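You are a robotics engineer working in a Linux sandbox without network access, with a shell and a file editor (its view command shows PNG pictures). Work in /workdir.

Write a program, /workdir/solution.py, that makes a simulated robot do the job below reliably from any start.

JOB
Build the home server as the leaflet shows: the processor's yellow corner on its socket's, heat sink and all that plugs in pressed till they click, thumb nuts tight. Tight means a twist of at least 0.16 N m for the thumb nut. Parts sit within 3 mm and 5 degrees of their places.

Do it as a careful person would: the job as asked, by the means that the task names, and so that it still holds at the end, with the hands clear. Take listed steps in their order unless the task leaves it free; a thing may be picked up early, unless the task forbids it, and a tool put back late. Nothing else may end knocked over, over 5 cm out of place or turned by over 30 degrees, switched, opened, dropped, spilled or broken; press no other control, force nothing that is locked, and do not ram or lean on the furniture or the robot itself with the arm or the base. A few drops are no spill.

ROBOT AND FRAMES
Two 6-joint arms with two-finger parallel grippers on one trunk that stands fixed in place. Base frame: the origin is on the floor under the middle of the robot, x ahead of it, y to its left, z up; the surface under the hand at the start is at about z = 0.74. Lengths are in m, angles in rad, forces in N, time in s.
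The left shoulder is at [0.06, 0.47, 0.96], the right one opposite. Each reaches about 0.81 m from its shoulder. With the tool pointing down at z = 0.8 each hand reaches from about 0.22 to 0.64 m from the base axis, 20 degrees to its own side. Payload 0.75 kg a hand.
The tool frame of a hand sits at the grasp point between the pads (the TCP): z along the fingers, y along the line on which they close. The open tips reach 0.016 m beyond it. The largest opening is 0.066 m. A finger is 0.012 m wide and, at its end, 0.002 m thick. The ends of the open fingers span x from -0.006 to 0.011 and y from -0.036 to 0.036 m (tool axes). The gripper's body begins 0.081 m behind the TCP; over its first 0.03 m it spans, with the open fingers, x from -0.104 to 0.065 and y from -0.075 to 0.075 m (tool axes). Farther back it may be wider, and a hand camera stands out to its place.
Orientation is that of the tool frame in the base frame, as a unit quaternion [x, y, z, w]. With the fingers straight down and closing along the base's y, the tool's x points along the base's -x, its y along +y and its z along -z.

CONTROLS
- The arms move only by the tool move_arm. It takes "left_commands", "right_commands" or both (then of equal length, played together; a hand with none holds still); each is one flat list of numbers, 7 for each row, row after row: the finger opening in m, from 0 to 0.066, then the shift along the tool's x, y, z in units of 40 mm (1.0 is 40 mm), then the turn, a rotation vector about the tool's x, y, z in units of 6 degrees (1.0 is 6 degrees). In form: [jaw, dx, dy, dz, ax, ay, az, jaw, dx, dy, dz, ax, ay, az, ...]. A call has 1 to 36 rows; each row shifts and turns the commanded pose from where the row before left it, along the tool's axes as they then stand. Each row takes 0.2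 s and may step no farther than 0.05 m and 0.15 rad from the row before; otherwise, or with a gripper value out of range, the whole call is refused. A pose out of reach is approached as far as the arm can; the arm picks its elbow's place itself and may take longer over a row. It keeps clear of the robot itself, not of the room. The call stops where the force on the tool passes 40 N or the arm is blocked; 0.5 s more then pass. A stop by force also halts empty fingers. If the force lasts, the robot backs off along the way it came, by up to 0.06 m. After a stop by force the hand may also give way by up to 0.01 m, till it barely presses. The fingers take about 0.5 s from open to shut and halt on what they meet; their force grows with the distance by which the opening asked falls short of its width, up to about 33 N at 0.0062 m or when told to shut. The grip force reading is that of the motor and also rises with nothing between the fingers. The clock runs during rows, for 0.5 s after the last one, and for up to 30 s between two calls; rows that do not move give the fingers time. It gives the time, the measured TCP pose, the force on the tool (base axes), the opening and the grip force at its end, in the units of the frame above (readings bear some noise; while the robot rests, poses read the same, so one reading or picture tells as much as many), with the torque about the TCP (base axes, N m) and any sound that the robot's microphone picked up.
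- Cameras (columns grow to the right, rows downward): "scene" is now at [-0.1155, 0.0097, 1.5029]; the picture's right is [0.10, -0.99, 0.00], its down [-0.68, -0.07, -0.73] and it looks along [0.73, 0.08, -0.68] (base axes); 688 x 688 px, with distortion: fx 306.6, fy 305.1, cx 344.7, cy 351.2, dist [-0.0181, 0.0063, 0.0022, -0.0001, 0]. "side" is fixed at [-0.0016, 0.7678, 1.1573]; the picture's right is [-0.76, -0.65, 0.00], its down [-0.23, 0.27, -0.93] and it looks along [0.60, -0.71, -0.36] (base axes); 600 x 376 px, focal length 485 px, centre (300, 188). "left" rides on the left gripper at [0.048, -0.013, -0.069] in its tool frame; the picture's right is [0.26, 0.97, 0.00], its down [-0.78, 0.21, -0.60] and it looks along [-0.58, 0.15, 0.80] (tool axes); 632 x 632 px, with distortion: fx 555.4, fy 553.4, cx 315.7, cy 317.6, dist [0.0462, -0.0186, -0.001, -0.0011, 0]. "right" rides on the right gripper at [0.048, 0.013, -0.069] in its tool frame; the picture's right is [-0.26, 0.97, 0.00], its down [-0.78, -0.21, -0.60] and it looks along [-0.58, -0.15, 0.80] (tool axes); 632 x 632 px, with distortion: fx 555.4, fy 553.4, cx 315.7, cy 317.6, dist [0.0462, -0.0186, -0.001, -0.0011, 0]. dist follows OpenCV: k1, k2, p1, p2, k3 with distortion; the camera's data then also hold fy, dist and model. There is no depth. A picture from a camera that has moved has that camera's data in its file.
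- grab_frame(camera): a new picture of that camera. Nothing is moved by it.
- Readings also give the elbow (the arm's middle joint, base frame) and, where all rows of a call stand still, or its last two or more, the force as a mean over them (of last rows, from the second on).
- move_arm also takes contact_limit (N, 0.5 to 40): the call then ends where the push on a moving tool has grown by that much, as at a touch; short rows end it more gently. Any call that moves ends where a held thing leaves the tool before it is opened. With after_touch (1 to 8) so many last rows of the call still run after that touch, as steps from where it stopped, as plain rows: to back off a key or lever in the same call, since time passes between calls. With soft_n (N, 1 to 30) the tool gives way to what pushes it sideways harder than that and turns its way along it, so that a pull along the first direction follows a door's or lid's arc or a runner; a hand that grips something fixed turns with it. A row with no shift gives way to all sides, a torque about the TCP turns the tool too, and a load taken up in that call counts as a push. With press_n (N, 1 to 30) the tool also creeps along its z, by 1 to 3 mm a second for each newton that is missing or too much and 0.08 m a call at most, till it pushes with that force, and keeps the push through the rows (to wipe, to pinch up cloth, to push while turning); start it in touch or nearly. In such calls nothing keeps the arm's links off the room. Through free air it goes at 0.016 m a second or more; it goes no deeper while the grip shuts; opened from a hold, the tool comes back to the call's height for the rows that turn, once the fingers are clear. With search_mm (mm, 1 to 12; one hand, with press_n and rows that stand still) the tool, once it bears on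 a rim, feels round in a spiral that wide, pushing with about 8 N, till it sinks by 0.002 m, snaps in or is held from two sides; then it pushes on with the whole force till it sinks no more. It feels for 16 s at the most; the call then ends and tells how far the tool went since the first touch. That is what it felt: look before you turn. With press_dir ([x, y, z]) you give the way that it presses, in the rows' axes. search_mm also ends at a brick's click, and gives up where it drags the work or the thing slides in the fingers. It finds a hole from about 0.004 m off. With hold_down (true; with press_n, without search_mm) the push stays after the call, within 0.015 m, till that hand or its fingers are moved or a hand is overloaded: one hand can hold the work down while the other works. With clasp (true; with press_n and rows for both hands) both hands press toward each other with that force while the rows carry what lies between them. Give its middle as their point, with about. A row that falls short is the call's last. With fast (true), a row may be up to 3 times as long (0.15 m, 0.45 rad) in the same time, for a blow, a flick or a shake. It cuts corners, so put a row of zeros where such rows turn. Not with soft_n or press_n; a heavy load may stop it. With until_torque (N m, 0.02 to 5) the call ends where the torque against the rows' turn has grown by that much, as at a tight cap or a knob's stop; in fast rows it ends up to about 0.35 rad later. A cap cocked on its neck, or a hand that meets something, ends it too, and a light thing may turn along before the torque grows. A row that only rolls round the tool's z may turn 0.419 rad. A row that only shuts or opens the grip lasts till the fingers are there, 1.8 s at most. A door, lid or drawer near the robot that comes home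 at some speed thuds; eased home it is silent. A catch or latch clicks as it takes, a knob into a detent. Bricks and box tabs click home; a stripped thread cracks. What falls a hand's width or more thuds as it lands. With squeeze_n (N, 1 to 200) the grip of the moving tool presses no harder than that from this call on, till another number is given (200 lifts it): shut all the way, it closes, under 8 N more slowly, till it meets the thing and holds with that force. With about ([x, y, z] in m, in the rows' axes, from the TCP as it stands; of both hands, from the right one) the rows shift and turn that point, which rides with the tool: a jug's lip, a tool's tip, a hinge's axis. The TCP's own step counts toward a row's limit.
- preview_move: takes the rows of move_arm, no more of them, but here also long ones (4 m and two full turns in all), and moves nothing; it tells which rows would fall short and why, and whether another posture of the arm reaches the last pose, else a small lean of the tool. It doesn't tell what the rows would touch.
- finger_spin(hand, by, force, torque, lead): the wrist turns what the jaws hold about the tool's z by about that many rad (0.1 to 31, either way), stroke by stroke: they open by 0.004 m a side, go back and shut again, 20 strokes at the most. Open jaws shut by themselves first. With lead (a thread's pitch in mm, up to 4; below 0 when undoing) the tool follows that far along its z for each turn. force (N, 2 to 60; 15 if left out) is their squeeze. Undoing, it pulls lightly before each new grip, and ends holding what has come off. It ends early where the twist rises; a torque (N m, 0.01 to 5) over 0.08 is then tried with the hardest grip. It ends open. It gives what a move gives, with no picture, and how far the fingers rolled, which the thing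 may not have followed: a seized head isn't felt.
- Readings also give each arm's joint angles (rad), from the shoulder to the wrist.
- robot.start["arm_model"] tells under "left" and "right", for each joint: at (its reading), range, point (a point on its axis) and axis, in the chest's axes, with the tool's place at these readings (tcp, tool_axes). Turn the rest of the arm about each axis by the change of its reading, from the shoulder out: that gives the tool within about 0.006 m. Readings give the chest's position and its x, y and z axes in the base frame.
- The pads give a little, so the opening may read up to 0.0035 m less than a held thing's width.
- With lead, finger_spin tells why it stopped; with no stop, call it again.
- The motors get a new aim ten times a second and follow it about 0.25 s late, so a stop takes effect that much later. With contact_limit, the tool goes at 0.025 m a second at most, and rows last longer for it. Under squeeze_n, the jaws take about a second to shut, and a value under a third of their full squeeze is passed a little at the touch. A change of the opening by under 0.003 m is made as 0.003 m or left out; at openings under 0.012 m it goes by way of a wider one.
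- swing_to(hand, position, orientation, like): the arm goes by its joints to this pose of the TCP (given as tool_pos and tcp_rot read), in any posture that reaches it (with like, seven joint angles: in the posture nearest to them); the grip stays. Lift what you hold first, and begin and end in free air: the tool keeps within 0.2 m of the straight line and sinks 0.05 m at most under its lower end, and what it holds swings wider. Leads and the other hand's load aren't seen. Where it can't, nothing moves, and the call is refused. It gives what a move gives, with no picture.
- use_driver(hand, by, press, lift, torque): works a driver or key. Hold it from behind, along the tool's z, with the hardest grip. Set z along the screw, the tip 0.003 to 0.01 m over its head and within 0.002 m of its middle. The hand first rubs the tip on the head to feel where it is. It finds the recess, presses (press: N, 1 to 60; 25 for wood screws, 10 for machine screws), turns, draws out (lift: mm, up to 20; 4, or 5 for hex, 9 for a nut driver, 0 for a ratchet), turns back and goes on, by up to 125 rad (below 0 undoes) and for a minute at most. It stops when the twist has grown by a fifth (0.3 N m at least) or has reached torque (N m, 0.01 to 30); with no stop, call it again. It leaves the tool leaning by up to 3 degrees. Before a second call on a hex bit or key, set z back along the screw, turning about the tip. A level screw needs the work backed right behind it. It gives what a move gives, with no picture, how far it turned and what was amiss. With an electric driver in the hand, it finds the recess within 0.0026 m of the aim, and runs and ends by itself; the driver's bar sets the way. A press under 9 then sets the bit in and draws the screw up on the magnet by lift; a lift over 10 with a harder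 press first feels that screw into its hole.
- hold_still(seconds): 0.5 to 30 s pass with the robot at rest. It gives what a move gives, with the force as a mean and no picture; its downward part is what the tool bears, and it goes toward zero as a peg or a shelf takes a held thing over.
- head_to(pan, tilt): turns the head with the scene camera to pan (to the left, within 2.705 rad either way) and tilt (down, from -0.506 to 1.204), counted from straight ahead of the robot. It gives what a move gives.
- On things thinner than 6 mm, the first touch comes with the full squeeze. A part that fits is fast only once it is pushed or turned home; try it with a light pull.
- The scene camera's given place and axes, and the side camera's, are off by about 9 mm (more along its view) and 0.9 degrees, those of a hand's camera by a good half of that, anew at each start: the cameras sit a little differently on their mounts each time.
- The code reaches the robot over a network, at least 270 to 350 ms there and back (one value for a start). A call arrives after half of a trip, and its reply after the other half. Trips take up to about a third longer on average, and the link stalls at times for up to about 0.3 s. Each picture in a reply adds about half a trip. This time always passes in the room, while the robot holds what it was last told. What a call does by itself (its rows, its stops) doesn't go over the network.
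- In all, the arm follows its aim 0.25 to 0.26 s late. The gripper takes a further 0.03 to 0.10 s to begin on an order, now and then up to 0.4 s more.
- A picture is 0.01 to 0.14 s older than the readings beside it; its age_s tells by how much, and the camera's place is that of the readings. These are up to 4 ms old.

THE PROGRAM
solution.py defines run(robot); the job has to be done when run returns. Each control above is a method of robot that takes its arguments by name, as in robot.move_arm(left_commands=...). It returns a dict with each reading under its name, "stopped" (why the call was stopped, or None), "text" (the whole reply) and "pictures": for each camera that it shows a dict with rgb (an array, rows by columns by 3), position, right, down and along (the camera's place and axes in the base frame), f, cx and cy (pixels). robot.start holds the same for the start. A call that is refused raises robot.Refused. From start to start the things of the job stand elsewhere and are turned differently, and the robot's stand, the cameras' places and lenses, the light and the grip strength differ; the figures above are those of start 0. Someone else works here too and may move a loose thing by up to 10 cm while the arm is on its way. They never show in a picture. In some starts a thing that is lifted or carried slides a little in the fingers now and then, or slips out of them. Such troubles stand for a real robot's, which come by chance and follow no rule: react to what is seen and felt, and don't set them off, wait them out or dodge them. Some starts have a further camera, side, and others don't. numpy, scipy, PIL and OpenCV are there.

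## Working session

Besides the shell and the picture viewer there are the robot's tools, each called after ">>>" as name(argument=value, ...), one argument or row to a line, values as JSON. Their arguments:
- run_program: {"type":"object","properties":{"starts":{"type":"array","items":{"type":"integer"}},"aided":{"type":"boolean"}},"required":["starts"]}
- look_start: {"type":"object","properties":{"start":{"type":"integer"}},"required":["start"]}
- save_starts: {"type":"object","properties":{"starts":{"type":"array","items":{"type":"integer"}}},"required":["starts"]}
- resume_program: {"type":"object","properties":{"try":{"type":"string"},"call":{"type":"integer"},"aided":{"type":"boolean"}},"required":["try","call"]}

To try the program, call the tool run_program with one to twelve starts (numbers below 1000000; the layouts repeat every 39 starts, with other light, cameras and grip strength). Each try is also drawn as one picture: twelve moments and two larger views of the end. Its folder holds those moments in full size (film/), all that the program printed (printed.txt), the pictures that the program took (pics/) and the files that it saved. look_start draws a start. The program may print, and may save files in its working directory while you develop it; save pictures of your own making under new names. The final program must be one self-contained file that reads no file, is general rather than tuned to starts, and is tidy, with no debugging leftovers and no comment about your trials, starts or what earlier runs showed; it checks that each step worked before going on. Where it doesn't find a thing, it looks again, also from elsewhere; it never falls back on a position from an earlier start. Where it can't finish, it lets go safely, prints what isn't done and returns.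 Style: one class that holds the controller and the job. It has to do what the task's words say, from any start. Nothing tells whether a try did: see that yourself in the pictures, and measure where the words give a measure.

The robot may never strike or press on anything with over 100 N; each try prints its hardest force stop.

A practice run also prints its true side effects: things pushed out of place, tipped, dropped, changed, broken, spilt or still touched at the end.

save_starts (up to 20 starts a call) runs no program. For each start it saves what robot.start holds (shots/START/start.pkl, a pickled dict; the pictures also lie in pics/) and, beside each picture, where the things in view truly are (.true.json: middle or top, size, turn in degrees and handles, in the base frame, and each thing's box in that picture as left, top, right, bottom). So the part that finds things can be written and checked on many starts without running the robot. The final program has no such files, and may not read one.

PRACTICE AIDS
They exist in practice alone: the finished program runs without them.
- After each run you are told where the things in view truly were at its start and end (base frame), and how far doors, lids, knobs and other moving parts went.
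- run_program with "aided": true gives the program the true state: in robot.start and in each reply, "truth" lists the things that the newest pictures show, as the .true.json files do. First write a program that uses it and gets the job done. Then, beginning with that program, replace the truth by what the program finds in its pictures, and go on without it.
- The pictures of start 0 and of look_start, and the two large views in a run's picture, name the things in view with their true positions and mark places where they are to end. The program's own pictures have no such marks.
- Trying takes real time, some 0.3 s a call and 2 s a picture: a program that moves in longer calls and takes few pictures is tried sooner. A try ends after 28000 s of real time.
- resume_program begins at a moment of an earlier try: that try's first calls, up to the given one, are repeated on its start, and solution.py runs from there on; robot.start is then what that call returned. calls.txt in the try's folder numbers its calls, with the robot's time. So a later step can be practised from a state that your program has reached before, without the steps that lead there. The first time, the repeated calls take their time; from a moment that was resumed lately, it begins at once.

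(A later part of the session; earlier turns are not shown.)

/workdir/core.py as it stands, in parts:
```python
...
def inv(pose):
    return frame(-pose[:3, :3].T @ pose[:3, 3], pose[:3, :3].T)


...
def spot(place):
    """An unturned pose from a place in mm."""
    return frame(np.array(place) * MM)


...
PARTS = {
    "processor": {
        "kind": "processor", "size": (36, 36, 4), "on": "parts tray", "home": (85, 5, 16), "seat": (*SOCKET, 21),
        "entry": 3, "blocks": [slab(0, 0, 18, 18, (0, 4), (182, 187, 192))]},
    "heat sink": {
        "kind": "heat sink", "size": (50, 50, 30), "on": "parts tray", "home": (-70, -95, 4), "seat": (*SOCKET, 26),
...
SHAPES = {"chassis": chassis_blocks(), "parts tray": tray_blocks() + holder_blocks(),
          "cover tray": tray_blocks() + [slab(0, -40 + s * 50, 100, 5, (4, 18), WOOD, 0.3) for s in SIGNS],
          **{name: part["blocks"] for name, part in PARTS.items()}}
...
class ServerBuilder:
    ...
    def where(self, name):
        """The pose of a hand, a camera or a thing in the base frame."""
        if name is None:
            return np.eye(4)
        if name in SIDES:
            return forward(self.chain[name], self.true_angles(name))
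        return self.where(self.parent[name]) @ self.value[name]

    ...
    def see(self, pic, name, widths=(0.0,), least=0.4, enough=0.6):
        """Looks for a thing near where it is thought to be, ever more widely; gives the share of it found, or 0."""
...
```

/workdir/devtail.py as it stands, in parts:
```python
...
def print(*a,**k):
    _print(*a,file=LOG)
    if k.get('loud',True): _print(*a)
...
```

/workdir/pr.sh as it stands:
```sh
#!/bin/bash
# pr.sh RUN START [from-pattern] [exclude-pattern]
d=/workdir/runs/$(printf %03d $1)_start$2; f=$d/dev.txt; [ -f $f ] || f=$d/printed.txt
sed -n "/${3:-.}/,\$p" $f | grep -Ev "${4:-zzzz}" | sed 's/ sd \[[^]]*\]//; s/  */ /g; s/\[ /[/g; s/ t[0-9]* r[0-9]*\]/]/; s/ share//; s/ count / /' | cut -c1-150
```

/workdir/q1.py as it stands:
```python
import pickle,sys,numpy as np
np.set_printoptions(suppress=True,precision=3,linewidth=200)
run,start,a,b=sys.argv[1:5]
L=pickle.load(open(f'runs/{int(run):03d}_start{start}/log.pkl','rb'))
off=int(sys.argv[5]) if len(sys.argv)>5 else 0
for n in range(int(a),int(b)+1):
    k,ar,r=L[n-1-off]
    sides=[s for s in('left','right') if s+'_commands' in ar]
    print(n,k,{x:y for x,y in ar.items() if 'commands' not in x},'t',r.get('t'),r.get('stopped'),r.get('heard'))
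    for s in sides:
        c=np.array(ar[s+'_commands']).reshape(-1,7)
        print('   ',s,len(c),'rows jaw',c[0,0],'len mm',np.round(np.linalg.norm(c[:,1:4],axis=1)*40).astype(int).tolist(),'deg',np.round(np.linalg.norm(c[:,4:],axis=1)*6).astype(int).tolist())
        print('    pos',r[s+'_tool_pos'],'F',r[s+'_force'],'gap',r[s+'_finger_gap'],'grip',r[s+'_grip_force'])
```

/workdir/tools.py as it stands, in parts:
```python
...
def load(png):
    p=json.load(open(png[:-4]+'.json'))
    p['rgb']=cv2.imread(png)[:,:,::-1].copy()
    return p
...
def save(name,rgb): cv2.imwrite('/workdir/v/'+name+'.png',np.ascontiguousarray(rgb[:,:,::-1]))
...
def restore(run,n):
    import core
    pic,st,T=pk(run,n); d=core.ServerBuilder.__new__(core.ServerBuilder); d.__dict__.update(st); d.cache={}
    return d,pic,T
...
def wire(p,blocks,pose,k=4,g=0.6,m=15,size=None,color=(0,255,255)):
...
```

```bash
cd /workdir && ./pr.sh 39 135 "MARK install processor" "haul" | head -84
```

```text
[35] MARK install processor
[35] MARK shove chassis
[36] HOLD chassis 6 of 6 left [-102.2 -81.9 62.2] tilt 40 right [102.2 -81.9 62.2] tilt 40 goal [456.0 92.0] -90.0
[38] pic 13 left chassis 0.82 240 move [1.1 0.1 0.6 0.1 -0.1 -0.0]
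[40] settle 2 [-8.2 -15.4 -11.0 -1.0 -1.2 -0.3] -> [0.3 -0.4 0.7 0.2 -1.0 0.1]
[42] settle 1 [-0.7 1.1 -3.8 0.1 0.3 0.0] -> [0.7 0.5 0.7 -0.1 -0.1 0.2]
[44] pic 14 right chassis 0.83 371 move [-0.8 -0.0 0.0 0.1 -0.0 -0.0]
[45] settle 1 [-3.2 19.6 -13.5 0.7 -0.4 0.3] -> [0.0 -0.3 0.3 0.2 0.2 -0.1]
[48] settle 2 [2.2 0.8 1.4 0.3 -0.0 -0.3] -> [-0.4 -0.2 1.6 0.3 0.4 0.0]
[64] pic 15 scene chassis 0.88 1031 move [0.5 0.1 0.4 -0.0 0.0 0.2]
[64] POS chassis [454.6 92.0 739.5] yaw -90.1 tilt 0.0
[65] GRIP left processor merit -1.18 [-3.0 0.0 13.0] tilt 0
[67] pic 16 left parts tray 0.81 274 move [0.3 0.1 0.1 0.1 0.0 0.0]
[67] pic 16 left processor 0.76 85 move [-0.1 -0.0 -0.1 -0.0 -0.0 -0.0]
[68] settle 1 [3.1 1.5 -18.9 -0.2 -1.0 0.4] -> [-1.4 -0.1 -2.4 -0.7 -0.3 -0.1]
[73] settle 4 [3.3 0.4 -2.0 -0.1 -0.3 -0.1] -> [-0.3 0.5 -0.5 -0.0 0.3 -0.1]
[77] pic 17 right chassis 0.74 539 move [-0.7 -2.4 -1.0 -0.0 -0.1 -0.2]
[79] pic 18 left chassis 0.65 72 move [0.7 0.7 0.4 0.1 -0.0 -0.1]
[79] pic 18 left processor 0.97 76 move [-0.5 0.6 -0.2 0.1 0.2 -0.1]
[79] pic 18 left processor 0.97 76 move [-0.5 0.6 -0.2 0.2 0.3 -0.1]
[83] settle 4 [0.5 -0.3 -6.5 -0.2 -0.2 -0.1] -> [0.2 0.1 1.4 0.3 -0.1 0.2]
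[84] pic 19 left chassis 0.65 64 move [-0.2 0.6 0.0 -0.0 0.0 0.0]
[84] pic 19 left processor 0.97 76 move [-0.0 0.0 0.0 -0.0 0.0 0.0]
[84] pic 19 left processor 0.97 76 move [-0.0 0.1 0.0 -0.0 0.1 0.0]
[87] settle 3 [1.4 0.4 -1.7 0.3 -0.2 0.3] -> [0.2 0.5 0.5 0.4 0.0 -0.2]
[88] bear [0. 0. 0.] F [-5.3 4.4 2.6] [-0.3 -1.1 3.7 -0.3 -0.1 0.0] gap 34.8
[91] pic 20 left chassis 0.59 122 move [0.2 0.9 0.2 0.1 -0.1 -0.0]
[91] pic 20 left processor 0.86 95 move [-0.4 -1.5 1.8 -0.8 0.0 -1.4]
[91] SITS processor False [-0.3 -1.5 1.8 -0.8 0.0 -1.4]
[92] pic 21 left chassis 0.65 124 move [0.0 -0.0 -0.1 0.0 -0.0 -0.0]
[92] pic 21 left processor 0.88 98 move [-0.0 -0.1 -0.0 -0.5 -0.1 0.1]
[92] SITS processor False [-0.4 -1.6 1.8 -1.3 -0.0 -1.3]
Trouble: the processor does not sit in its place
[92] REGROUP processor
[92] MARK regroup
[98] pic 22 scene chassis 0.85 997 move [0.0 0.9 -1.1 -0.0 -0.0 0.1]
[100] pic 23 left chassis 0.69 536 move [0.5 -0.4 -0.2 -0.1 -0.0 -0.2]
[102] pic 24 left chassis 0.70 527 move [-0.3 0.2 -0.1 -0.0 -0.0 0.1]
[102] pic 24 left processor 0.92 114 move [0.3 0.2 -0.3 -1.3 0.0 0.3]
[102] MARK install processor
[103] GRIP left processor merit -1.18 [3.0 0.0 16.5] tilt 0
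[105] pic 25 left chassis 0.75 460 move [-0.3 0.0 0.3 0.0 0.1 -0.0]
[105] pic 25 left processor 0.98 110 move [0.0 -0.2 -0.2 -0.4 0.0 0.3]
[106] settle 1 [1.6 -0.8 -25.0 -0.0 0.2 0.0] -> [-0.4 0.2 0.2 -0.2 -0.1 0.0]
[108] settle 1 [-1.1 0.5 -4.1 0.2 0.2 0.0] -> [0.0 0.7 0.4 0.1 -0.1 0.2]
[111] pic 26 right chassis 0.73 480 move [0.0 -1.1 -0.3 -0.0 -0.0 0.1]
[112] pic 27 left chassis 0.80 287 move [-0.1 -0.2 0.1 0.0 -0.0 0.1]
[112] pic 27 left processor 0.82 66 move [-0.9 -0.2 -0.3 -0.5 -0.3 1.1]
[112] pic 27 left processor 0.82 66 move [-0.8 -0.1 -0.4 -0.1 -0.8 1.3]
[115] settle 3 [0.6 1.5 -18.5 0.1 -3.9 0.4] -> [0.2 -0.9 0.3 0.6 0.5 0.1]
[116] pic 28 left chassis 0.79 222 move [-0.2 0.2 0.1 0.0 -0.0 0.1]
[116] pic 28 left processor 0.86 70 move [-0.1 -0.1 0.1 -0.1 0.0 -0.0]
[116] pic 28 left processor 0.91 74 move [-0.1 -0.1 0.3 -0.2 -0.0 -0.0]
[121] settle 5 [0.4 -0.0 -2.7 0.6 0.5 0.2] -> [-1.1 1.2 0.4 0.1 0.1 -0.3]
[122] bear [0. 0. 0.] F [-7.1 7.5 3.5] [1.0 0.8 3.3 -0.1 0.2 0.1] gap 34.8
[123] bear [-0. -0. -4.] F [-0.1 0.7 6.7] [1.5 1.7 3.3 0.2 -0.0 0.2] gap 34.8
[124] bear [2. 0. -4.] F [-7.3 5.2 7.6] [3.7 -0.2 2.8 0.0 0.1 -0.2] gap 34.8
[127] pic 29 left chassis 0.71 373 move [-0.1 0.2 0.0 0.0 0.0 0.0]
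[127] pic 29 left processor 0.69 76 move [4.5 -0.5 2.3 -1.0 0.7 -1.8]
[127] SITS processor False [4.4 -0.4 2.3 -1.0 0.7 -1.8]
[128] pic 30 left chassis 0.75 378 move [-0.0 0.0 0.1 0.0 0.0 0.0]
[128] pic 30 left processor 0.69 76 move [0.1 0.0 -0.0 0.2 -0.2 0.0]
[128] SITS processor False [4.5 -0.5 2.2 -0.8 0.5 -1.7]
Trouble: the processor does not sit in its place
[128] REGROUP processor
[128] MARK regroup
[134] pic 31 scene chassis 0.87 1015 move [0.2 -0.7 1.2 -0.0 0.0 0.0]
[136] pic 32 left chassis 0.68 536 move [-0.0 0.2 -0.2 -0.0 0.0 0.0]
[138] pic 33 left chassis 0.70 520 move [-0.1 -0.6 -0.2 -0.0 0.0 -0.0]
[138] pic 33 left processor 0.88 108 move [-0.2 0.1 -0.1 0.2 -0.4 0.1]
[138] MARK install processor
[139] GRIP left processor merit -1.20 [3.0 0.0 16.5] tilt 0
[141] pic 34 left chassis 0.74 452 move [0.2 0.3 0.4 0.0 0.0 0.0]
[141] pic 34 left processor 0.76 84 move [0.2 -0.1 -0.1 0.1 -0.1 0.0]
[142] settle 1 [2.0 1.0 -28.1 -0.2 -0.1 0.1] -> [-0.2 1.5 -2.7 -0.6 -0.5 0.1]
[148] settle 5 [0.2 -0.2 -1.9 -0.4 -0.2 0.3] -> [0.3 0.3 1.3 -0.0 -0.7 -0.0]
[151] pic 35 right chassis 0.73 476 move [-1.2 -2.5 -0.1 -0.1 0.0 -0.3]
[152] pic 36 left chassis 0.75 263 move [-0.8 -1.1 0.1 -0.0 -0.0 0.0]
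[152] pic 36 left processor 0.41 34 move [0.4 -0.5 -1.8 0.1 -1.2 1.6]
[152] pic 36 left processor 0.93 77 move [-2.1 -0.4 -0.4 -0.2 -10.7 1.9]
[154] settle 2 [-2.8 0.2 -18.9 10.7 -1.8 -2.5] -> [0.1 0.3 -0.8 -0.2 0.6 -0.2]
[155] pic 37 left chassis 0.68 138 move [-0.3 0.0 0.1 0.0 -0.0 -0.0]
[155] pic 37 left processor 0.93 77 move [-0.0 -0.0 -0.1 -0.0 0.0 -0.0]
[155] pic 37 left processor 0.92 76 move [-0.0 -0.0 -0.1 0.1 0.1 -0.0]
```

```bash
cd /workdir && cat > q10.py <<'E'
import sys,re,glob
for d in sys.argv[1:]:
    out=[]
    for l in open(d+'/dev.txt'):
        m=re.search(r'MARK (install|screw|shove|tidy) ?(.*)',l)
        if m: out.append('| '+''.join(w[:2] for w in (m.group(1)[:0]+m.group(2)).split()))
        m=re.search(r'!heard (\d+) (.*)',l)
        if m: out.append(m.group(1)+':'+m.group(2).strip())
    s=' '.join(out)
    s=re.sub(r'(\| \w* )+(?=\|)','',s)
    print(d[5:],s)
E
python3 q10.py runs/039_* runs/038_* runs/037_* runs/036_* | cut -c1-600
```

```text
039_start123 | hesi 198:snap | fimemo 221:snap | sememo 249:snap | coca 282:snap | neca 329:snap | bost 358:snap | grdr 414:snap | bldr 446:snap | yedr 481:snap | redr 513:snap | patr
039_start130 | hesi 203:snap | fimemo 229:snap | sememo 254:snap | coca 304:snap | neca 346:snap | bost 390:snap | grdr 427:snap | bldr 498:snap | yedr 541:snap | redr 569:snap | patr
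039_start132 | hesi 231:snap | fimemo 261:snap | sememo 289:snap | coca 317:snap | neca 344:snap | bost 381:snap | grdr 411:snap | bldr 437:snap | yedr 475:snap | redr 507:snap | farithnu
039_start135 | hesi 179:snap | fimemo 209:snap | sememo 235:snap | coca 282:snap | neca 327:snap | bost 353:snap | grdr 405:snap | bldr 436:snap 440:pop 442:snap | bldr 468:pop | bldr 488:snap 495:pop | bldr 516:snap | yedr 555:snap | redr 590:snap | farithnu
039_start142 | hesi 191:snap | fimemo 221:snap | sememo 254:snap | coca 285:snap | neca 332:snap | bost 360:snap | grdr 395:snap | bldr 424:snap | yedr 456:snap | redr 485:snap | patr
039_start144 | hesi 229:snap | fimemo 265:snap | sememo 292:snap | coca 324:snap | neca 368:snap | bost 398:snap | grdr 428:snap 432:pop | bldr 516:snap | yedr 542:snap 546:pop | yedr 563:snap | redr 599:snap | nelesptu
039_start150 | hesi 136:snap | fimemo 160:snap | sememo 188:snap | coca 219:snap | neca 265:snap | bost 319:snap | grdr 353:snap | bldr 383:snap | yedr 410:snap | redr 445:snap | patr
039_start153 | hesi 190:snap | fimemo 219:snap | sememo 263:snap | coca 294:snap | neca 339:snap | bost
038_start127 | hesi 210:snap | fimemo 234:snap | sememo 266:snap | coca 296:snap | neca 341:snap | bost 469:snap | grdr 507:snap | bldr 540:snap | yedr 572:snap | redr 617:snap | patr
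038_start129 | hesi 184:snap | fimemo 227:snap | sememo 256:snap | coca 289:snap | neca 320:snap | bost 347:snap | grdr 379:snap | bldr 434:snap | yedr 465:snap | redr 517:snap | farithnu
038_start145 | hesi 167:snap | fimemo 199:snap | sememo 231:snap | coca 263:snap | neca 294:snap | bost 400:snap | grdr 435:snap | bldr 498:snap | yedr 549:snap | redr 585:snap | cotr
037_start102 | hesi 103:snap | fimemo 133:snap | sememo 162:snap | coca 208:snap | neca 238:snap | bost 269:snap | grdr 298:snap | bldr 332:snap | yedr 363:snap | redr 387:snap | cotr
037_start106 
036_start6 | hesi
```

```bash
cd /workdir && python3 q1.py 39 135 437 442 | cut -c1-200; python3 q1.py 39 135 466 469 | cut -c1-200; python3 q1.py 39 144 429 433 | cut -c1-200;  python3 q1.py 39 144 543 547 | cut -c1-200; python3 q1.py 39 144 564 571 | cut -c1-200; python3 - <<'E'
import pickle
L=pickle.load(open('/workdir/runs/039_start135/log.pkl','rb'))
for n in (436,440): print([l for l in L[n-1][2]['text'].split('\n') if 'pop' in l or 'snap' in l])
E
```

```text
437 move_arm {} t 934.9 None None
    left 3 rows jaw 0.0 len mm [11, 0, 0] deg [1, 0, 0]
    pos [0.4878, 0.0851, 0.8556] F [4.5, -4.9, 29.3] gap 0.0061 grip 32.4
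438 move_arm {} t 936.5 None None
    left 4 rows jaw 0.0 len mm [14, 14, 14, 0] deg [2, 2, 2, 0]
    pos [0.4876, 0.0847, 0.8555] F [-3.1, 2.3, 4.5] gap 0.0061 grip 33.0
439 move_arm {} t 937.9 None None
    left 1 rows jaw 0.015099999999999999 len mm [0] deg [0]
    pos [0.4847, 0.0875, 0.85] F [1.9, -2.0, 3.2] gap 0.0151 grip 0.1
440 move_arm {} t 940.1 None pop
    left 7 rows jaw 0.015099999999999999 len mm [10, 10, 8, 8, 8, 8, 0] deg [1, 1, 0, 0, 0, 0, 0]
    pos [0.482, 0.0882, 0.8784] F [1.2, -2.4, -5.3] gap 0.0151 grip 0.0
441 grab_frame {'camera': 'right'} t None None None
442 move_arm {} t 942.9 None snap
    left 2 rows jaw 0.015099999999999999 len mm [11, 0] deg [1, 0]
    pos [0.483, 0.0884, 0.8787] F [9.0, -7.7, -0.5] gap 0.0151 grip 0.0
466 move_arm {} t 995.3 None None
    left 3 rows jaw 0.0 len mm [12, 0, 0] deg [1, 0, 0]
    pos [0.4864, 0.0851, 0.8575] F [5.5, -3.8, 19.1] gap 0.0061 grip 33.4
467 move_arm {} t 996.9 None None
    left 4 rows jaw 0.0 len mm [17, 17, 17, 0] deg [2, 2, 2, 0]
    pos [0.4863, 0.0845, 0.8573] F [3.1, -3.7, 0.8] gap 0.0061 grip 33.6
468 move_arm {} t 998.2 None pop
    left 1 rows jaw 0.015099999999999999 len mm [0] deg [0]
    pos [0.4865, 0.0844, 0.8575] F [0.0, -0.7, -2.8] gap 0.0151 grip 0.1
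469 move_arm {} t 1000.5 None None
    left 7 rows jaw 0.015099999999999999 len mm [8, 8, 8, 8, 8, 8, 0] deg [1, 1, 0, 0, 0, 0, 0]
    pos [0.4874, 0.0833, 0.8951] F [1.8, -2.1, -4.6] gap 0.0151 grip 0.1
429 move_arm {} t 932.8 None None
    left 4 rows jaw 0.0 len mm [7, 7, 0, 0] deg [1, 1, 0, 0]
    pos [0.4894, 0.0634, 0.8559] F [-0.9, -0.4, 20.8] gap 0.0061 grip 32.5
430 move_arm {} t 934.2 None None
    left 3 rows jaw 0.0 len mm [16, 16, 0] deg [2, 2, 0]
    pos [0.4893, 0.0631, 0.8557] F [1.3, -1.4, 4.5] gap 0.0061 grip 33.3
431 move_arm {} t 935.8 None None
    left 1 rows jaw 0.015099999999999999 len mm [0] deg [0]
    pos [0.4875, 0.0658, 0.8513] F [2.5, -2.5, 2.4] gap 0.015 grip 0.0
432 move_arm {} t 937.9 None pop
    left 6 rows jaw 0.015099999999999999 len mm [11, 11, 15, 8, 8, 0] deg [1, 1, 0, 0, 0, 0]
    pos [0.4874, 0.0663, 0.8833] F [3.3, -3.6, -4.3] gap 0.015 grip 0.1
433 grab_frame {'camera': 'right'} t None None None
543 move_arm {} t 1166.0 None None
    left 3 rows jaw 0.0 len mm [9, 0, 0] deg [1, 0, 0]
    pos [0.4882, 0.1197, 0.8565] F [-9.3, 7.0, 27.1] gap 0.0061 grip 33.2
544 move_arm {} t 1167.4 None None
    left 3 rows jaw 0.0 len mm [14, 14, 0] deg [2, 2, 0]
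    pos [0.4882, 0.1194, 0.8563] F [-3.3, 2.5, 13.0] gap 0.0061 grip 32.4
545 move_arm {} t 1168.6 None None
    left 1 rows jaw 0.015099999999999999 len mm [0] deg [0]
    pos [0.4843, 0.1227, 0.8409] F [-4.6, 2.7, 2.7] gap 0.015 grip 0.2
546 move_arm {} t 1170.7 None pop
    left 6 rows jaw 0.015099999999999999 len mm [9, 8, 8, 8, 8, 0] deg [1, 0, 0, 0, 0, 0]
    pos [0.4803, 0.1225, 0.8604] F [0.6, -0.5, -6.0] gap 0.015 grip 0.1
547 grab_frame {'camera': 'right'} t None None None
564 move_arm {} t 1215.9 None None
    left 4 rows jaw 0.0 len mm [10, 10, 0, 0] deg [1, 1, 0, 0]
    pos [0.4837, 0.1196, 0.8556] F [-7.1, 4.3, 15.3] gap 0.0061 grip 33.2
565 move_arm {} t 1217.5 None None
    left 4 rows jaw 0.0 len mm [7, 7, 0, 0] deg [1, 1, 0, 0]
    pos [0.4838, 0.1195, 0.8557] F [-6.6, 5.1, 23.3] gap 0.0061 grip 33.1
566 move_arm {} t 1219.0 None None
    left 3 rows jaw 0.0 len mm [11, 0, 0] deg [1, 0, 0]
    pos [0.4837, 0.1197, 0.8558] F [5.9, -6.6, 32.2] gap 0.0061 grip 33.3
567 move_arm {} t 1224.3 None None
    left 22 rows jaw 0.0 len mm [8, 8, 10, 11, 11, 11, 10, 11, 11, 11, 10, 11, 11, 11, 10, 11, 11, 11, 8, 8, 0, 0] deg [1, 1, 3, 1, 1, 1, 3, 1, 1, 1, 3, 1, 1, 1, 3, 1, 1, 1, 1, 1, 0, 0]
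    pos [0.4838, 0.1197, 0.8555] F [5.5, -5.3, 32.0] gap 0.0061 grip 33.2
568 move_arm {} t 1225.7 stopped in row 3 (left hand): the force on the tool passed its limit at 40 N (the readings are from after the stop); the commanded pose is now the measured one None
    left 3 rows jaw 0.0 len mm [10, 0, 0] deg [1, 0, 0]
    pos [0.4836, 0.1191, 0.8551] F [9.5, -9.4, 4.2] gap 0.0061 grip 32.9
569 move_arm {} t 1227.0 None None
    left 2 rows jaw 0.0 len mm [0, 0] deg [0, 0]
    pos [0.4835, 0.1191, 0.8551] F [10.0, -8.9, 2.6] gap 0.0061 grip 33.2
570 move_arm {} t 1228.6 None None
    left 1 rows jaw 0.015099999999999999 len mm [0] deg [0]
    pos [0.4841, 0.1184, 0.855] F [8.8, -7.8, 1.8] gap 0.015 grip 0.1
571 move_arm {} t 1230.9 None None
    left 7 rows jaw 0.015099999999999999 len mm [8, 8, 8, 8, 8, 8, 0] deg [1, 1, 0, 0, 0, 0, 0]
    pos [0.4836, 0.1195, 0.8881] F [-1.0, 1.3, -5.1] gap 0.015 grip 0.0
['heard: snap']
['heard: pop']
```

```bash
cd /workdir && ./pr.sh 39 144 "MARK install grey" "haul| chassis 0| settle" | head -44; ./pr.sh 39 144 "MARK install yellow" "haul| chassis 0| settle|pic" | head -30; tail -n 5 runs/039_start144/calls.txt | cut -c1-200
```

```text
[403] MARK install grey drive
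[403] GRIP left grey drive merit 1.50 [-0.0 1.6 99.2] tilt 16
[405] pic 74 left parts tray 0.61 120 move [-0.8 -1.8 -0.3 -0.0 0.2 -0.4]
[405] pic 74 left grey drive 0.73 49 move [0.1 0.1 -0.0 -0.1 -0.0 0.2]
[412] pic 75 right chassis 0.74 306 move [-0.2 -0.2 0.0 -0.0 -0.0 0.0]
[414] pic 76 left chassis 0.79 132 move [0.4 -0.0 0.2 -0.0 0.0 -0.1]
[415] pic 77 right chassis 0.71 242 move [-0.1 -0.2 0.1 0.0 -0.0 0.0]
[415] pic 77 right grey drive 0.68 103 move [0.1 -1.6 -0.0 -0.4 -0.0 0.2]
[415] pic 77 right grey drive 0.68 103 move [0.1 -1.7 -0.0 -0.4 -0.1 0.3]
[417] pic 78 left chassis 0.79 144 move [0.4 0.3 0.2 0.0 -0.0 0.0]
[418] pic 79 right chassis 0.71 233 move [-0.1 -0.2 0.1 0.0 -0.0 0.0]
[418] pic 79 right grey drive 0.66 97 move [-0.3 -0.1 0.2 0.0 0.1 0.2]
[418] pic 79 right grey drive 0.67 99 move [-0.7 -0.1 0.2 0.0 0.3 0.3]
[424] bear [0. 0. 0.] F [12.4 -13.7 -0.2] [-0.2 -0.1 28.4 -0.0 -0.5 -0.0] gap 6.1
[425] bear [-0. -0. -4.] F [4.6 -6. -0.7] [-0.6 -0.8 28.3 -0.1 -0.3 -0.2] gap 6.1
[426] bear [2. 0. -4.] F [4. -5.3 -2.9] [-0.6 -2.2 24.9 -0.2 -0.4 -0.5] gap 6.1
[427] bear [-0. -0. -3.] F [1.6 -2.9 5.7] [-0.6 -2.1 5.1 -0.2 -0.0 -0.3] gap 6.1
 !heard 428 snap
[428] bear [-0. -0. -10.] F [5.8 -6.8 14.5] [0.1 -0.4 1.0 0.2 -0.1 -0.2] gap 6.1
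[429] bear [-0. -0. -15.] F [0.9 -1.3 20.2] [-0.1 0.4 0.9 0.6 0.1 -0.3] gap 6.1
 !heard 432 pop
[433] pic 80 right chassis 0.70 237 move [-0.1 -0.2 0.1 -0.0 -0.0 0.0]
[433] pic 80 right grey drive 0.74 113 move [0.5 -0.4 0.4 -0.4 -0.2 0.1]
[433] SITS grey drive True [0.5 -0.4 0.4 -0.4 -0.2 0.1]
Trouble: the grey drive has not clicked
[433] REGROUP grey drive
[433] MARK regroup
[439] pic 81 scene chassis 0.68 488 move [0.8 -1.0 1.2 -0.0 -0.0 0.1]
[441] pic 82 left chassis 0.63 361 move [0.1 0.5 0.2 0.0 -0.0 0.1]
[441] pic 82 left chassis 0.64 360 move [-0.0 -0.0 0.1 -0.0 0.0 0.0]
[441] pic 82 left chassis 0.14 67 move [-0.7 3.6 -1.1 0.0 -0.1 0.9]
[441] pic 82 left chassis 0.30 155 move [-3.4 0.5 -1.1 -0.0 0.0 -5.4]
[441] pic 82 left chassis 0.17 86 move [-0.0 6.2 1.3 0.1 0.0 -0.3]
[441] HUNT 82 chassis False 
[443] pic 83 left chassis 0.52 328 move [0.4 -0.2 0.1 -0.0 0.0 -0.1]
[443] pic 83 left grey drive 0.79 134 move [-0.4 0.0 0.5 0.2 0.3 -0.3]
[443] MARK install grey drive
[444] GRIP left grey drive merit 1.66 [-0.0 1.6 99.2] tilt 16
[446] pic 84 left chassis 0.77 220 move [-0.2 -0.1 -0.4 -0.0 0.1 0.0]
[446] pic 84 left grey drive 0.72 50 move [-0.0 0.2 0.1 -0.0 -0.0 0.1]
[451] bear [-0. -0. -10.] F [-11.5 12.1 9.3] [-0.4 -0.1 0.9 -0.3 0.5 0.2] gap 6.1
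[452] bear [-0. -0. -18.] F [-2.7 3.5 17.8] [-0.7 -0.3 1.0 -0.3 0.5 0.3] gap 6.1
[453] bear [-0. -0. -25.] F [0.9 -0.9 24.9] [-1.1 -0.2 1.2 -0.3 0.6 0.4] gap 6.1
[454] bear [3. 0. -25.] F [-7.9 7.9 23.1] [-1.2 -0.3 1.1 -0.3 0.7 0.5] gap 6.1
[521] MARK install yellow drive
[522] GRIP left yellow drive merit 0.90 [0.0 2.3 99.3] tilt 8
[540] bear [0. 0. 0.] F [2.9 -2.8 3.7] [0.2 -0.7 24.8 0.5 -1.1 0.2] gap 6.1
[541] bear [-0. -0. -3.] F [-6.1 5.2 9.8] [-0.5 -1.3 1.5 -0.3 -0.4 0.1] gap 6.1
 !heard 542 snap
[542] bear [-0. -0. -10.] F [-6.6 5. 23.5] [0.6 -0.3 0.7 -0.1 -0.6 0.1] gap 6.1
[543] bear [-0. -0. -15.] F [-8.9 7.2 26.8] [0.5 -0.3 0.7 -0.2 -0.5 0.1] gap 6.1
 !heard 546 pop
[547] SITS yellow drive True [0.8 -0.8 0.4 -0.4 -0.4 0.5]
Trouble: the yellow drive has not clicked
[547] REGROUP yellow drive
[547] MARK regroup
[555] HUNT 105 chassis False 
[557] MARK install yellow drive
[558] GRIP left yellow drive merit 0.87 [0.0 -3.0 99.0] tilt 0
 !heard 563 snap
[564] bear [-0. -0. -10.] F [-6.3 4.5 15.5] [-0.0 -0.1 0.1 -0.2 0.0 -0.1] gap 6.1
[565] bear [-0. -0. -18.] F [-7.8 5.3 22.2] [0.1 -0.0 0.2 -0.2 0.0 -0.1] gap 6.1
[566] bear [-0. -0. -25.] F [2.7 -3.1 31.1] [-0.2 -0.1 0.3 -0.2 0.1 -0.1] gap 6.1
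[567] bear [3. 0. -25.] F [4.7 -4.6 32.1] [-0.2 -0.0 -0.0 -0.2 0.1 -0.1] gap 6.1
 !call 568 move_arm stopped in row 3 (left hand): the force on the tool passed its limit at 40 N (the readings are from after the stop); the commanded
[568] bear [-0. -0. -31.] F [2.1 -2.7 36.1] [0.5 -0.2 -0.4 -0.2 0.0 -0.2] gap 6.1
[572] SITS yellow drive True [-1.3 -0.9 0.4 -0.5 0.8 0.5]
[572] MARK install red drive
[573] GRIP left red drive merit 0.90 [0.0 2.3 99.3] tilt 8
[596] bear [0. 0. 0.] F [10.7 -8.4 0. ] [0.5 0.1 28.6 0.4 -0.8 0.1] gap 6.1
[597] bear [-0. -0. -4.] F [-1.4 1.5 2.9] [-1.5 -0.7 20.0 0.0 -0.2 -0.0] gap 6.1
[598] bear [-0. -0. -3.] F [0.9 -0.6 4.8] [-1.2 -0.6 1.8 -0.4 0.1 -0.1] gap 6.1
 !heard 599 snap
[599] bear [-0. -0. -10.] F [-0.7 -0.1 16.5] [-0.2 0.0 0.7 -0.2 0.0 -0.0] gap 6.1
770 1663.7 s move_arm
771 1664.8 s move_arm
772 1668.3 s move_arm
773 1669.5 s move_arm
774 1670.6 s move_arm
```

```bash
cd /workdir && ./pr.sh 39 130 "MARK install blue" "haul| chassis 0" | head -46
```

```text
[432] MARK install blue drive
[432] GRIP left blue drive merit 0.91 [0.0 2.3 99.3] tilt 8
[434] pic 84 left parts tray 0.60 110 move [-0.1 -0.6 0.1 -0.2 0.1 0.2]
[434] pic 84 left blue drive 0.44 30 move [0.7 -0.4 0.1 -0.3 0.0 1.4]
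[434] pic 84 left blue drive 0.43 29 move [0.8 -0.1 -0.0 -0.2 0.0 1.6]
[436] settle 2 [3.3 -5.7 -32.1 -0.1 1.0 1.3] -> [0.8 -0.9 1.1 0.6 -0.3 -0.2]
[442] settle 5 [-1.6 3.3 -4.3 0.2 0.8 0.2] -> [-0.6 0.6 -1.8 -0.5 0.8 0.2]
[446] pic 85 right chassis 0.70 250 move [-0.3 -0.2 0.3 0.0 -0.0 0.1]
[448] pic 86 left chassis 0.75 224 move [0.7 0.4 0.3 0.0 -0.0 0.0]
[449] pic 87 right chassis 0.69 233 move [-0.3 -0.2 0.4 0.0 -0.0 0.0]
[449] pic 87 right blue drive 0.73 115 move [0.3 -1.4 -0.4 -0.2 -0.1 0.4]
[449] pic 87 right blue drive 0.73 115 move [0.6 -1.5 -0.3 -0.3 -0.3 0.5]
[454] settle 5 [3.9 -5.4 -9.6 0.3 -0.2 -0.1] -> [-1.4 -0.3 -0.3 0.2 0.1 -0.0]
[455] pic 88 left chassis 0.75 202 move [-0.1 0.0 0.1 -0.0 0.0 -0.0]
[456] pic 89 right chassis 0.69 234 move [-0.3 -0.1 0.4 0.0 -0.0 0.0]
[456] pic 89 right blue drive 0.72 92 move [-0.1 0.3 -0.1 0.1 0.0 0.2]
[456] pic 89 right blue drive 0.74 94 move [-0.3 0.7 -0.2 0.3 0.0 0.3]
[461] settle 5 [-1.4 -0.4 -3.3 0.2 0.2 -0.2] -> [0.1 -1.2 0.6 -0.5 -0.6 -0.1]
[462] bear [0. 0. 0.] F [-12.4 13.7 -0.4] [-0.4 -0.7 29.2 -0.7 0.4 0.1] gap 6.1
[463] bear [-0. -0. -4.] F [-10.9 12.3 -0.3] [0.3 -0.9 28.4 -0.8 0.4 0.1] gap 6.1
[464] bear [2. 0. -4.] F [-6.4 7. -1.4] [0.1 -2.9 22.2 -1.2 0.6 0.5] gap 6.1
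[465] bear [-0. -0. -3.] F [14.4 -16.8 -0.6] [-0.3 -2.7 5.3 -0.7 0.2 0.1] gap 6.1
[466] bear [-0. -0. -10.] F [11.5 -13.5 7.2] [0.2 -2.1 5.6 -0.1 -0.4 0.2] gap 6.1
[467] bear [-0. -0. -18.] F [9.2 -10.4 9.3] [-0.4 -1.7 5.3 0.0 -0.5 0.3] gap 6.1
[468] bear [-0. -0. -25.] F [12.5 -14.3 15.4] [-1.2 -1.3 5.4 0.2 -0.5 0.2] gap 6.1
[469] bear [3. 0. -25.] F [4.9 -6.4 14.1] [-0.5 -0.7 5.2 0.5 -1.1 0.1] gap 6.1
[470] bear [-0. -0. -31.] F [-4.2 4.1 23.7] [-0.7 -1.6 2.0 -0.1 -0.4 0.0] gap 6.1
[474] pic 90 right chassis 0.69 235 move [-0.3 -0.2 0.4 0.0 -0.0 0.0]
[474] pic 90 right blue drive 0.90 139 move [-1.6 -0.2 1.0 -0.3 0.5 0.4]
[474] SITS blue drive True [-1.5 -0.1 1.0 -0.3 0.5 0.4]
Trouble: the blue drive has not clicked
[474] REGROUP blue drive
[474] MARK regroup
[480] pic 91 scene chassis 0.69 480 move [0.7 -0.2 1.4 0.0 -0.1 0.1]
[482] pic 92 left chassis 0.67 334 move [-0.6 0.5 0.1 0.0 0.1 -0.0]
[484] pic 93 left chassis 0.59 331 move [0.2 0.1 0.2 -0.0 0.0 0.0]
[484] pic 93 left blue drive 0.77 138 move [1.7 0.1 0.8 0.3 -0.4 -0.5]
[484] MARK install blue drive
[485] GRIP left blue drive merit 0.88 [0.0 2.3 99.3] tilt 8
[487] pic 94 left chassis 0.71 273 move [0.7 0.1 -0.2 -0.0 -0.0 0.1]
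[487] pic 94 left blue drive 0.83 57 move [-0.2 0.2 -0.0 -0.1 -0.0 0.0]
[488] settle 1 [1.3 -5.1 -26.5 -0.3 -0.2 0.1] -> [0.4 1.8 -2.0 0.0 -0.7 0.2]
[493] settle 4 [3.3 1.2 2.1 0.2 -0.1 0.0] -> [-0.3 1.4 -1.7 0.7 0.3 -0.1]
[495] bear [-0. -0. -10.] F [-1.9 1.8 0.1] [-1.2 -0.5 0.6 -0.2 0.1 -0.1] gap 6.1
[496] bear [-0. -0. -18.] F [8.7 -10.5 11.2] [-1.3 -0.3 0.3 -0.2 -0.1 -0.0] gap 6.1
[497] bear [-0. -0. -25.] F [-1. -0.1 14.1] [-1.2 -0.2 0.5 -0.2 -0.1 -0.0] gap 6.1
```

```bash
cd /workdir && for s in 132 135; do grep -n "SITS.*False" runs/039_start$s/dev.txt | grep tube | cut -c1-120; done; ./pr.sh 39 132 "MARK install far left spacer" "haul| chassis 0" | grep -A60 "GRIP" | head -60; grep -h TWIST runs/039_start*/dev.txt | awk '{printf "%s ", $5}'
```

```text
511:[573 t1216 r1007] SITS far left spacer tube False [-0.5  0.0  5.0  0.1  0.7 -0.5]
514:[574 t1216 r1009] SITS far left spacer tube False [-0.8 -0.4  4.6 -0.2  0.6 -0.1]
674:[795 t1671 r1301] SITS near right spacer tube False [ 0.0  0.1  2.8  1.3 -1.1 -0.2]
677:[796 t1671 r1303] SITS near right spacer tube False [-1.8 -1.3  2.6  0.5 -0.1  1.3]
[544] GRIP right far left spacer tube merit 1.44 [0.1 0.2 111.1] tilt 42
[546] pic 103 right cover tray 0.86 104 move [0.8 1.3 0.0 0.1 0.1 0.7]
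[546] pic 103 right far left spacer tube 0.91 76 move [-0.0 -0.2 0.2 0.0 -0.0 0.0]
[547] settle 1 [19.9 -3.6 -13.0 0.2 -0.9 0.5] -> [0.6 1.3 -0.1 0.1 -0.3 0.0]
[548] settle 0 [0.6 -0.4 1.4 0.0 -0.4 -0.1] -> [0.6 -0.4 1.4 0.0 -0.4 -0.1]
[553] pic 104 left chassis 0.70 197 move [-3.3 -1.2 0.9 0.2 0.0 -0.3]
[555] pic 105 left chassis 0.71 203 move [0.4 0.5 0.3 0.1 -0.0 0.1]
[555] pic 105 left far left spacer tube 0.90 60 move [-3.0 0.1 -0.9 -0.1 1.1 -0.8]
[555] pic 105 left far left spacer tube 0.92 61 move [-0.6 -2.2 -3.3 -0.9 0.3 -0.2]
[557] settle 2 [0.8 -0.5 -9.8 -1.0 -0.9 0.5] -> [-0.2 1.3 0.7 -0.3 -0.0 -0.0]
[559] pic 106 left chassis 0.70 272 move [0.4 -0.1 0.1 -0.1 0.0 0.0]
[559] pic 106 left far left spacer tube 0.98 59 move [-0.7 0.8 -0.0 -0.3 0.0 0.1]
[559] pic 106 left far left spacer tube 0.99 59 move [-0.3 0.7 -0.5 -0.5 0.2 0.3]
[564] settle 5 [-0.4 -0.3 -3.5 -0.2 -0.1 -0.2] -> [-0.4 1.1 -0.6 0.0 -0.1 0.0]
[565] bear [0. 0. 0.] F [11.5 11.9 2.5] [0.9 0.8 132.7 0.3 0.0 -0.0] gap 13.4
[566] bear [-0. -0. -4.] F [9.6 10.6 2.4] [0.7 -2.8 126.4 -0.4 0.1 -0.1] gap 13.4
[568] pic 107 left chassis 0.70 264 move [-0.0 -0.6 -0.4 -0.1 0.1 -0.0]
[568] pic 107 left far left spacer tube 0.81 48 move [-0.1 -2.0 -1.0 -1.0 -0.0 0.2]
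[568] pic 107 left far left spacer tube 0.99 59 move [-1.8 -2.8 0.4 -1.8 0.4 -0.0]
[573] pic 108 left chassis 0.61 141 move [0.1 -0.4 -0.4 -0.1 0.0 0.0]
[573] pic 108 left far left spacer tube 0.92 66 move [-0.5 0.0 5.1 0.1 0.7 -0.5]
[573] SITS far left spacer tube False [-0.5 0.0 5.0 0.1 0.7 -0.5]
[574] pic 109 right chassis 0.70 5 move [-0.6 -0.3 -0.1 0.0 0.0 0.0]
[574] pic 109 right far left spacer tube 0.74 38 move [-2.0 -3.3 -3.1 -0.5 -0.1 0.4]
[574] SITS far left spacer tube False [-0.8 -0.4 4.6 -0.2 0.6 -0.1]
Trouble: the far left spacer tube does not sit in its place
[574] REGROUP far left spacer tube
[574] MARK regroup
[580] pic 110 scene chassis 0.58 393 move [0.0 0.1 -0.1 -0.0 0.0 0.1]
[582] pic 111 left chassis 0.75 361 move [0.9 -0.0 -0.3 -0.0 0.0 -0.3]
[585] pic 112 right chassis 0.75 246 move [-3.4 3.9 1.2 0.0 0.2 0.6]
[585] pic 112 right far left spacer tube 0.59 65 move [0.3 -0.8 -0.0 -0.1 -0.3 0.0]
[585] pic 112 right far left spacer tube 0.88 97 move [0.2 -4.1 0.4 0.1 -0.8 0.6]
[585] MARK install far left spacer tube
[586] GRIP right far left spacer tube merit 1.17 [0.0 0.7 111.2] tilt 36
[588] pic 113 right chassis 0.80 19 move [0.4 0.2 0.9 0.1 -0.0 -0.1]
[588] pic 113 right far left spacer tube 0.84 59 move [0.1 -0.8 -1.3 -0.1 0.0 0.1]
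[590] settle 2 [11.9 11.3 -26.1 -0.4 -0.1 0.2] -> [0.2 0.5 1.3 -0.1 0.1 -0.4]
[591] settle 0 [-1.3 -0.6 -1.6 -0.2 0.4 -0.1] -> [-1.3 -0.6 -1.6 -0.2 0.4 -0.1]
[596] pic 114 left chassis 0.69 204 move [-0.1 -0.9 0.5 0.1 -0.0 -0.2]
[597] pic 115 left chassis 0.67 177 move [0.1 0.1 -0.1 0.0 0.0 -0.0]
[597] pic 115 left far left spacer tube 0.32 25 move [-0.5 -0.0 -1.2 -0.4 0.4 -0.2]
[597] pic 115 left far left spacer tube 0.85 68 move [-1.3 -0.2 -4.1 -2.3 0.5 -1.6]
[599] settle 2 [-3.8 -4.2 -0.9 1.4 -2.0 1.6] -> [1.3 -0.9 -0.4 0.3 0.5 -0.3]
[601] pic 116 left chassis 0.65 255 move [0.3 -1.3 -0.5 -0.1 0.1 -0.1]
[601] pic 116 left far left spacer tube 0.99 61 move [0.1 -0.6 -0.1 -0.4 -0.1 0.1]
[601] pic 116 left far left spacer tube 0.99 61 move [-1.1 -0.7 1.2 -0.6 0.2 -0.1]
[604] settle 3 [1.6 -1.4 -4.1 0.7 0.4 -0.4] -> [1.1 -1.0 -0.7 0.5 0.3 0.2]
[605] bear [0. 0. 0.] F [15.4 14.7 2.3] [-0.3 -0.1 128.7 -0.0 -0.6 -0.2] gap 13.8
[607] pic 117 left chassis 0.66 265 move [0.2 -0.8 -0.2 -0.1 0.0 -0.1]
[607] pic 117 left far left spacer tube 0.99 61 move [-0.2 0.3 0.1 0.0 -0.0 0.0]
[607] pic 117 left far left spacer tube 0.99 61 move [-0.8 0.2 0.8 -0.1 0.1 -0.1]
[612] pic 118 left chassis 0.55 165 move [0.3 -0.1 0.0 -0.0 0.0 -0.0]
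[612] pic 118 left far left spacer tube 0.84 80 move [-1.1 0.5 1.4 0.1 1.1 -1.1]
[612] SITS far left spacer tube True [-1.0 0.5 1.4 0.1 1.1 -1.1]
[612] MARK install near left spacer tube
[613] GRIP right near left spacer tube merit 1.43 [0.0 2.3 109.8] tilt 12
[615] pic 119 right cover tray 0.70 110 move [-1.1 -1.0 -0.2 -0.1 0.1 -0.5]
[615] pic 119 right near left spacer tube 0.73 55 move [-0.0 -0.3 0.5 0.1 -0.1 0.0]
[619] settle 4 [3.0 3.2 -27.0 0.1 0.3 -0.3] -> [-0.5 -0.6 -3.5 0.7 0.5 -0.3]
0.10 0.08 0.15 0.19 0.45 0.41 0.40 0.36 0.32 0.42 0.50 0.44 0.41 0.31 0.35 0.15 0.33 0.46 0.51 0.38 0.44 
```

```bash
cd /workdir && python3 -c "
from tools import *
import core
ims=[]
for run,n,name in (((39,132),108,'far left spacer tube'),((39,132),112,'far left spacer tube'),((39,132),118,'far left spacer tube')):
    d,p,T=restore(run,n)
    d.see(p,'chassis')
    pose=core.inv(d.where(p['camera']))@d.where('chassis')@core.spot(core.PARTS[name]['seat'])
    a,b=wire(p,core.SHAPES[name],pose,size=620,m=25)
    ims+=[a,b]
H=max(i.shape[0] for i in ims)
save('a',np.hstack([np.pad(i,((0,H-i.shape[0]),(0,0),(0,0))) for i in ims]))"
```

```text
(no output)
```

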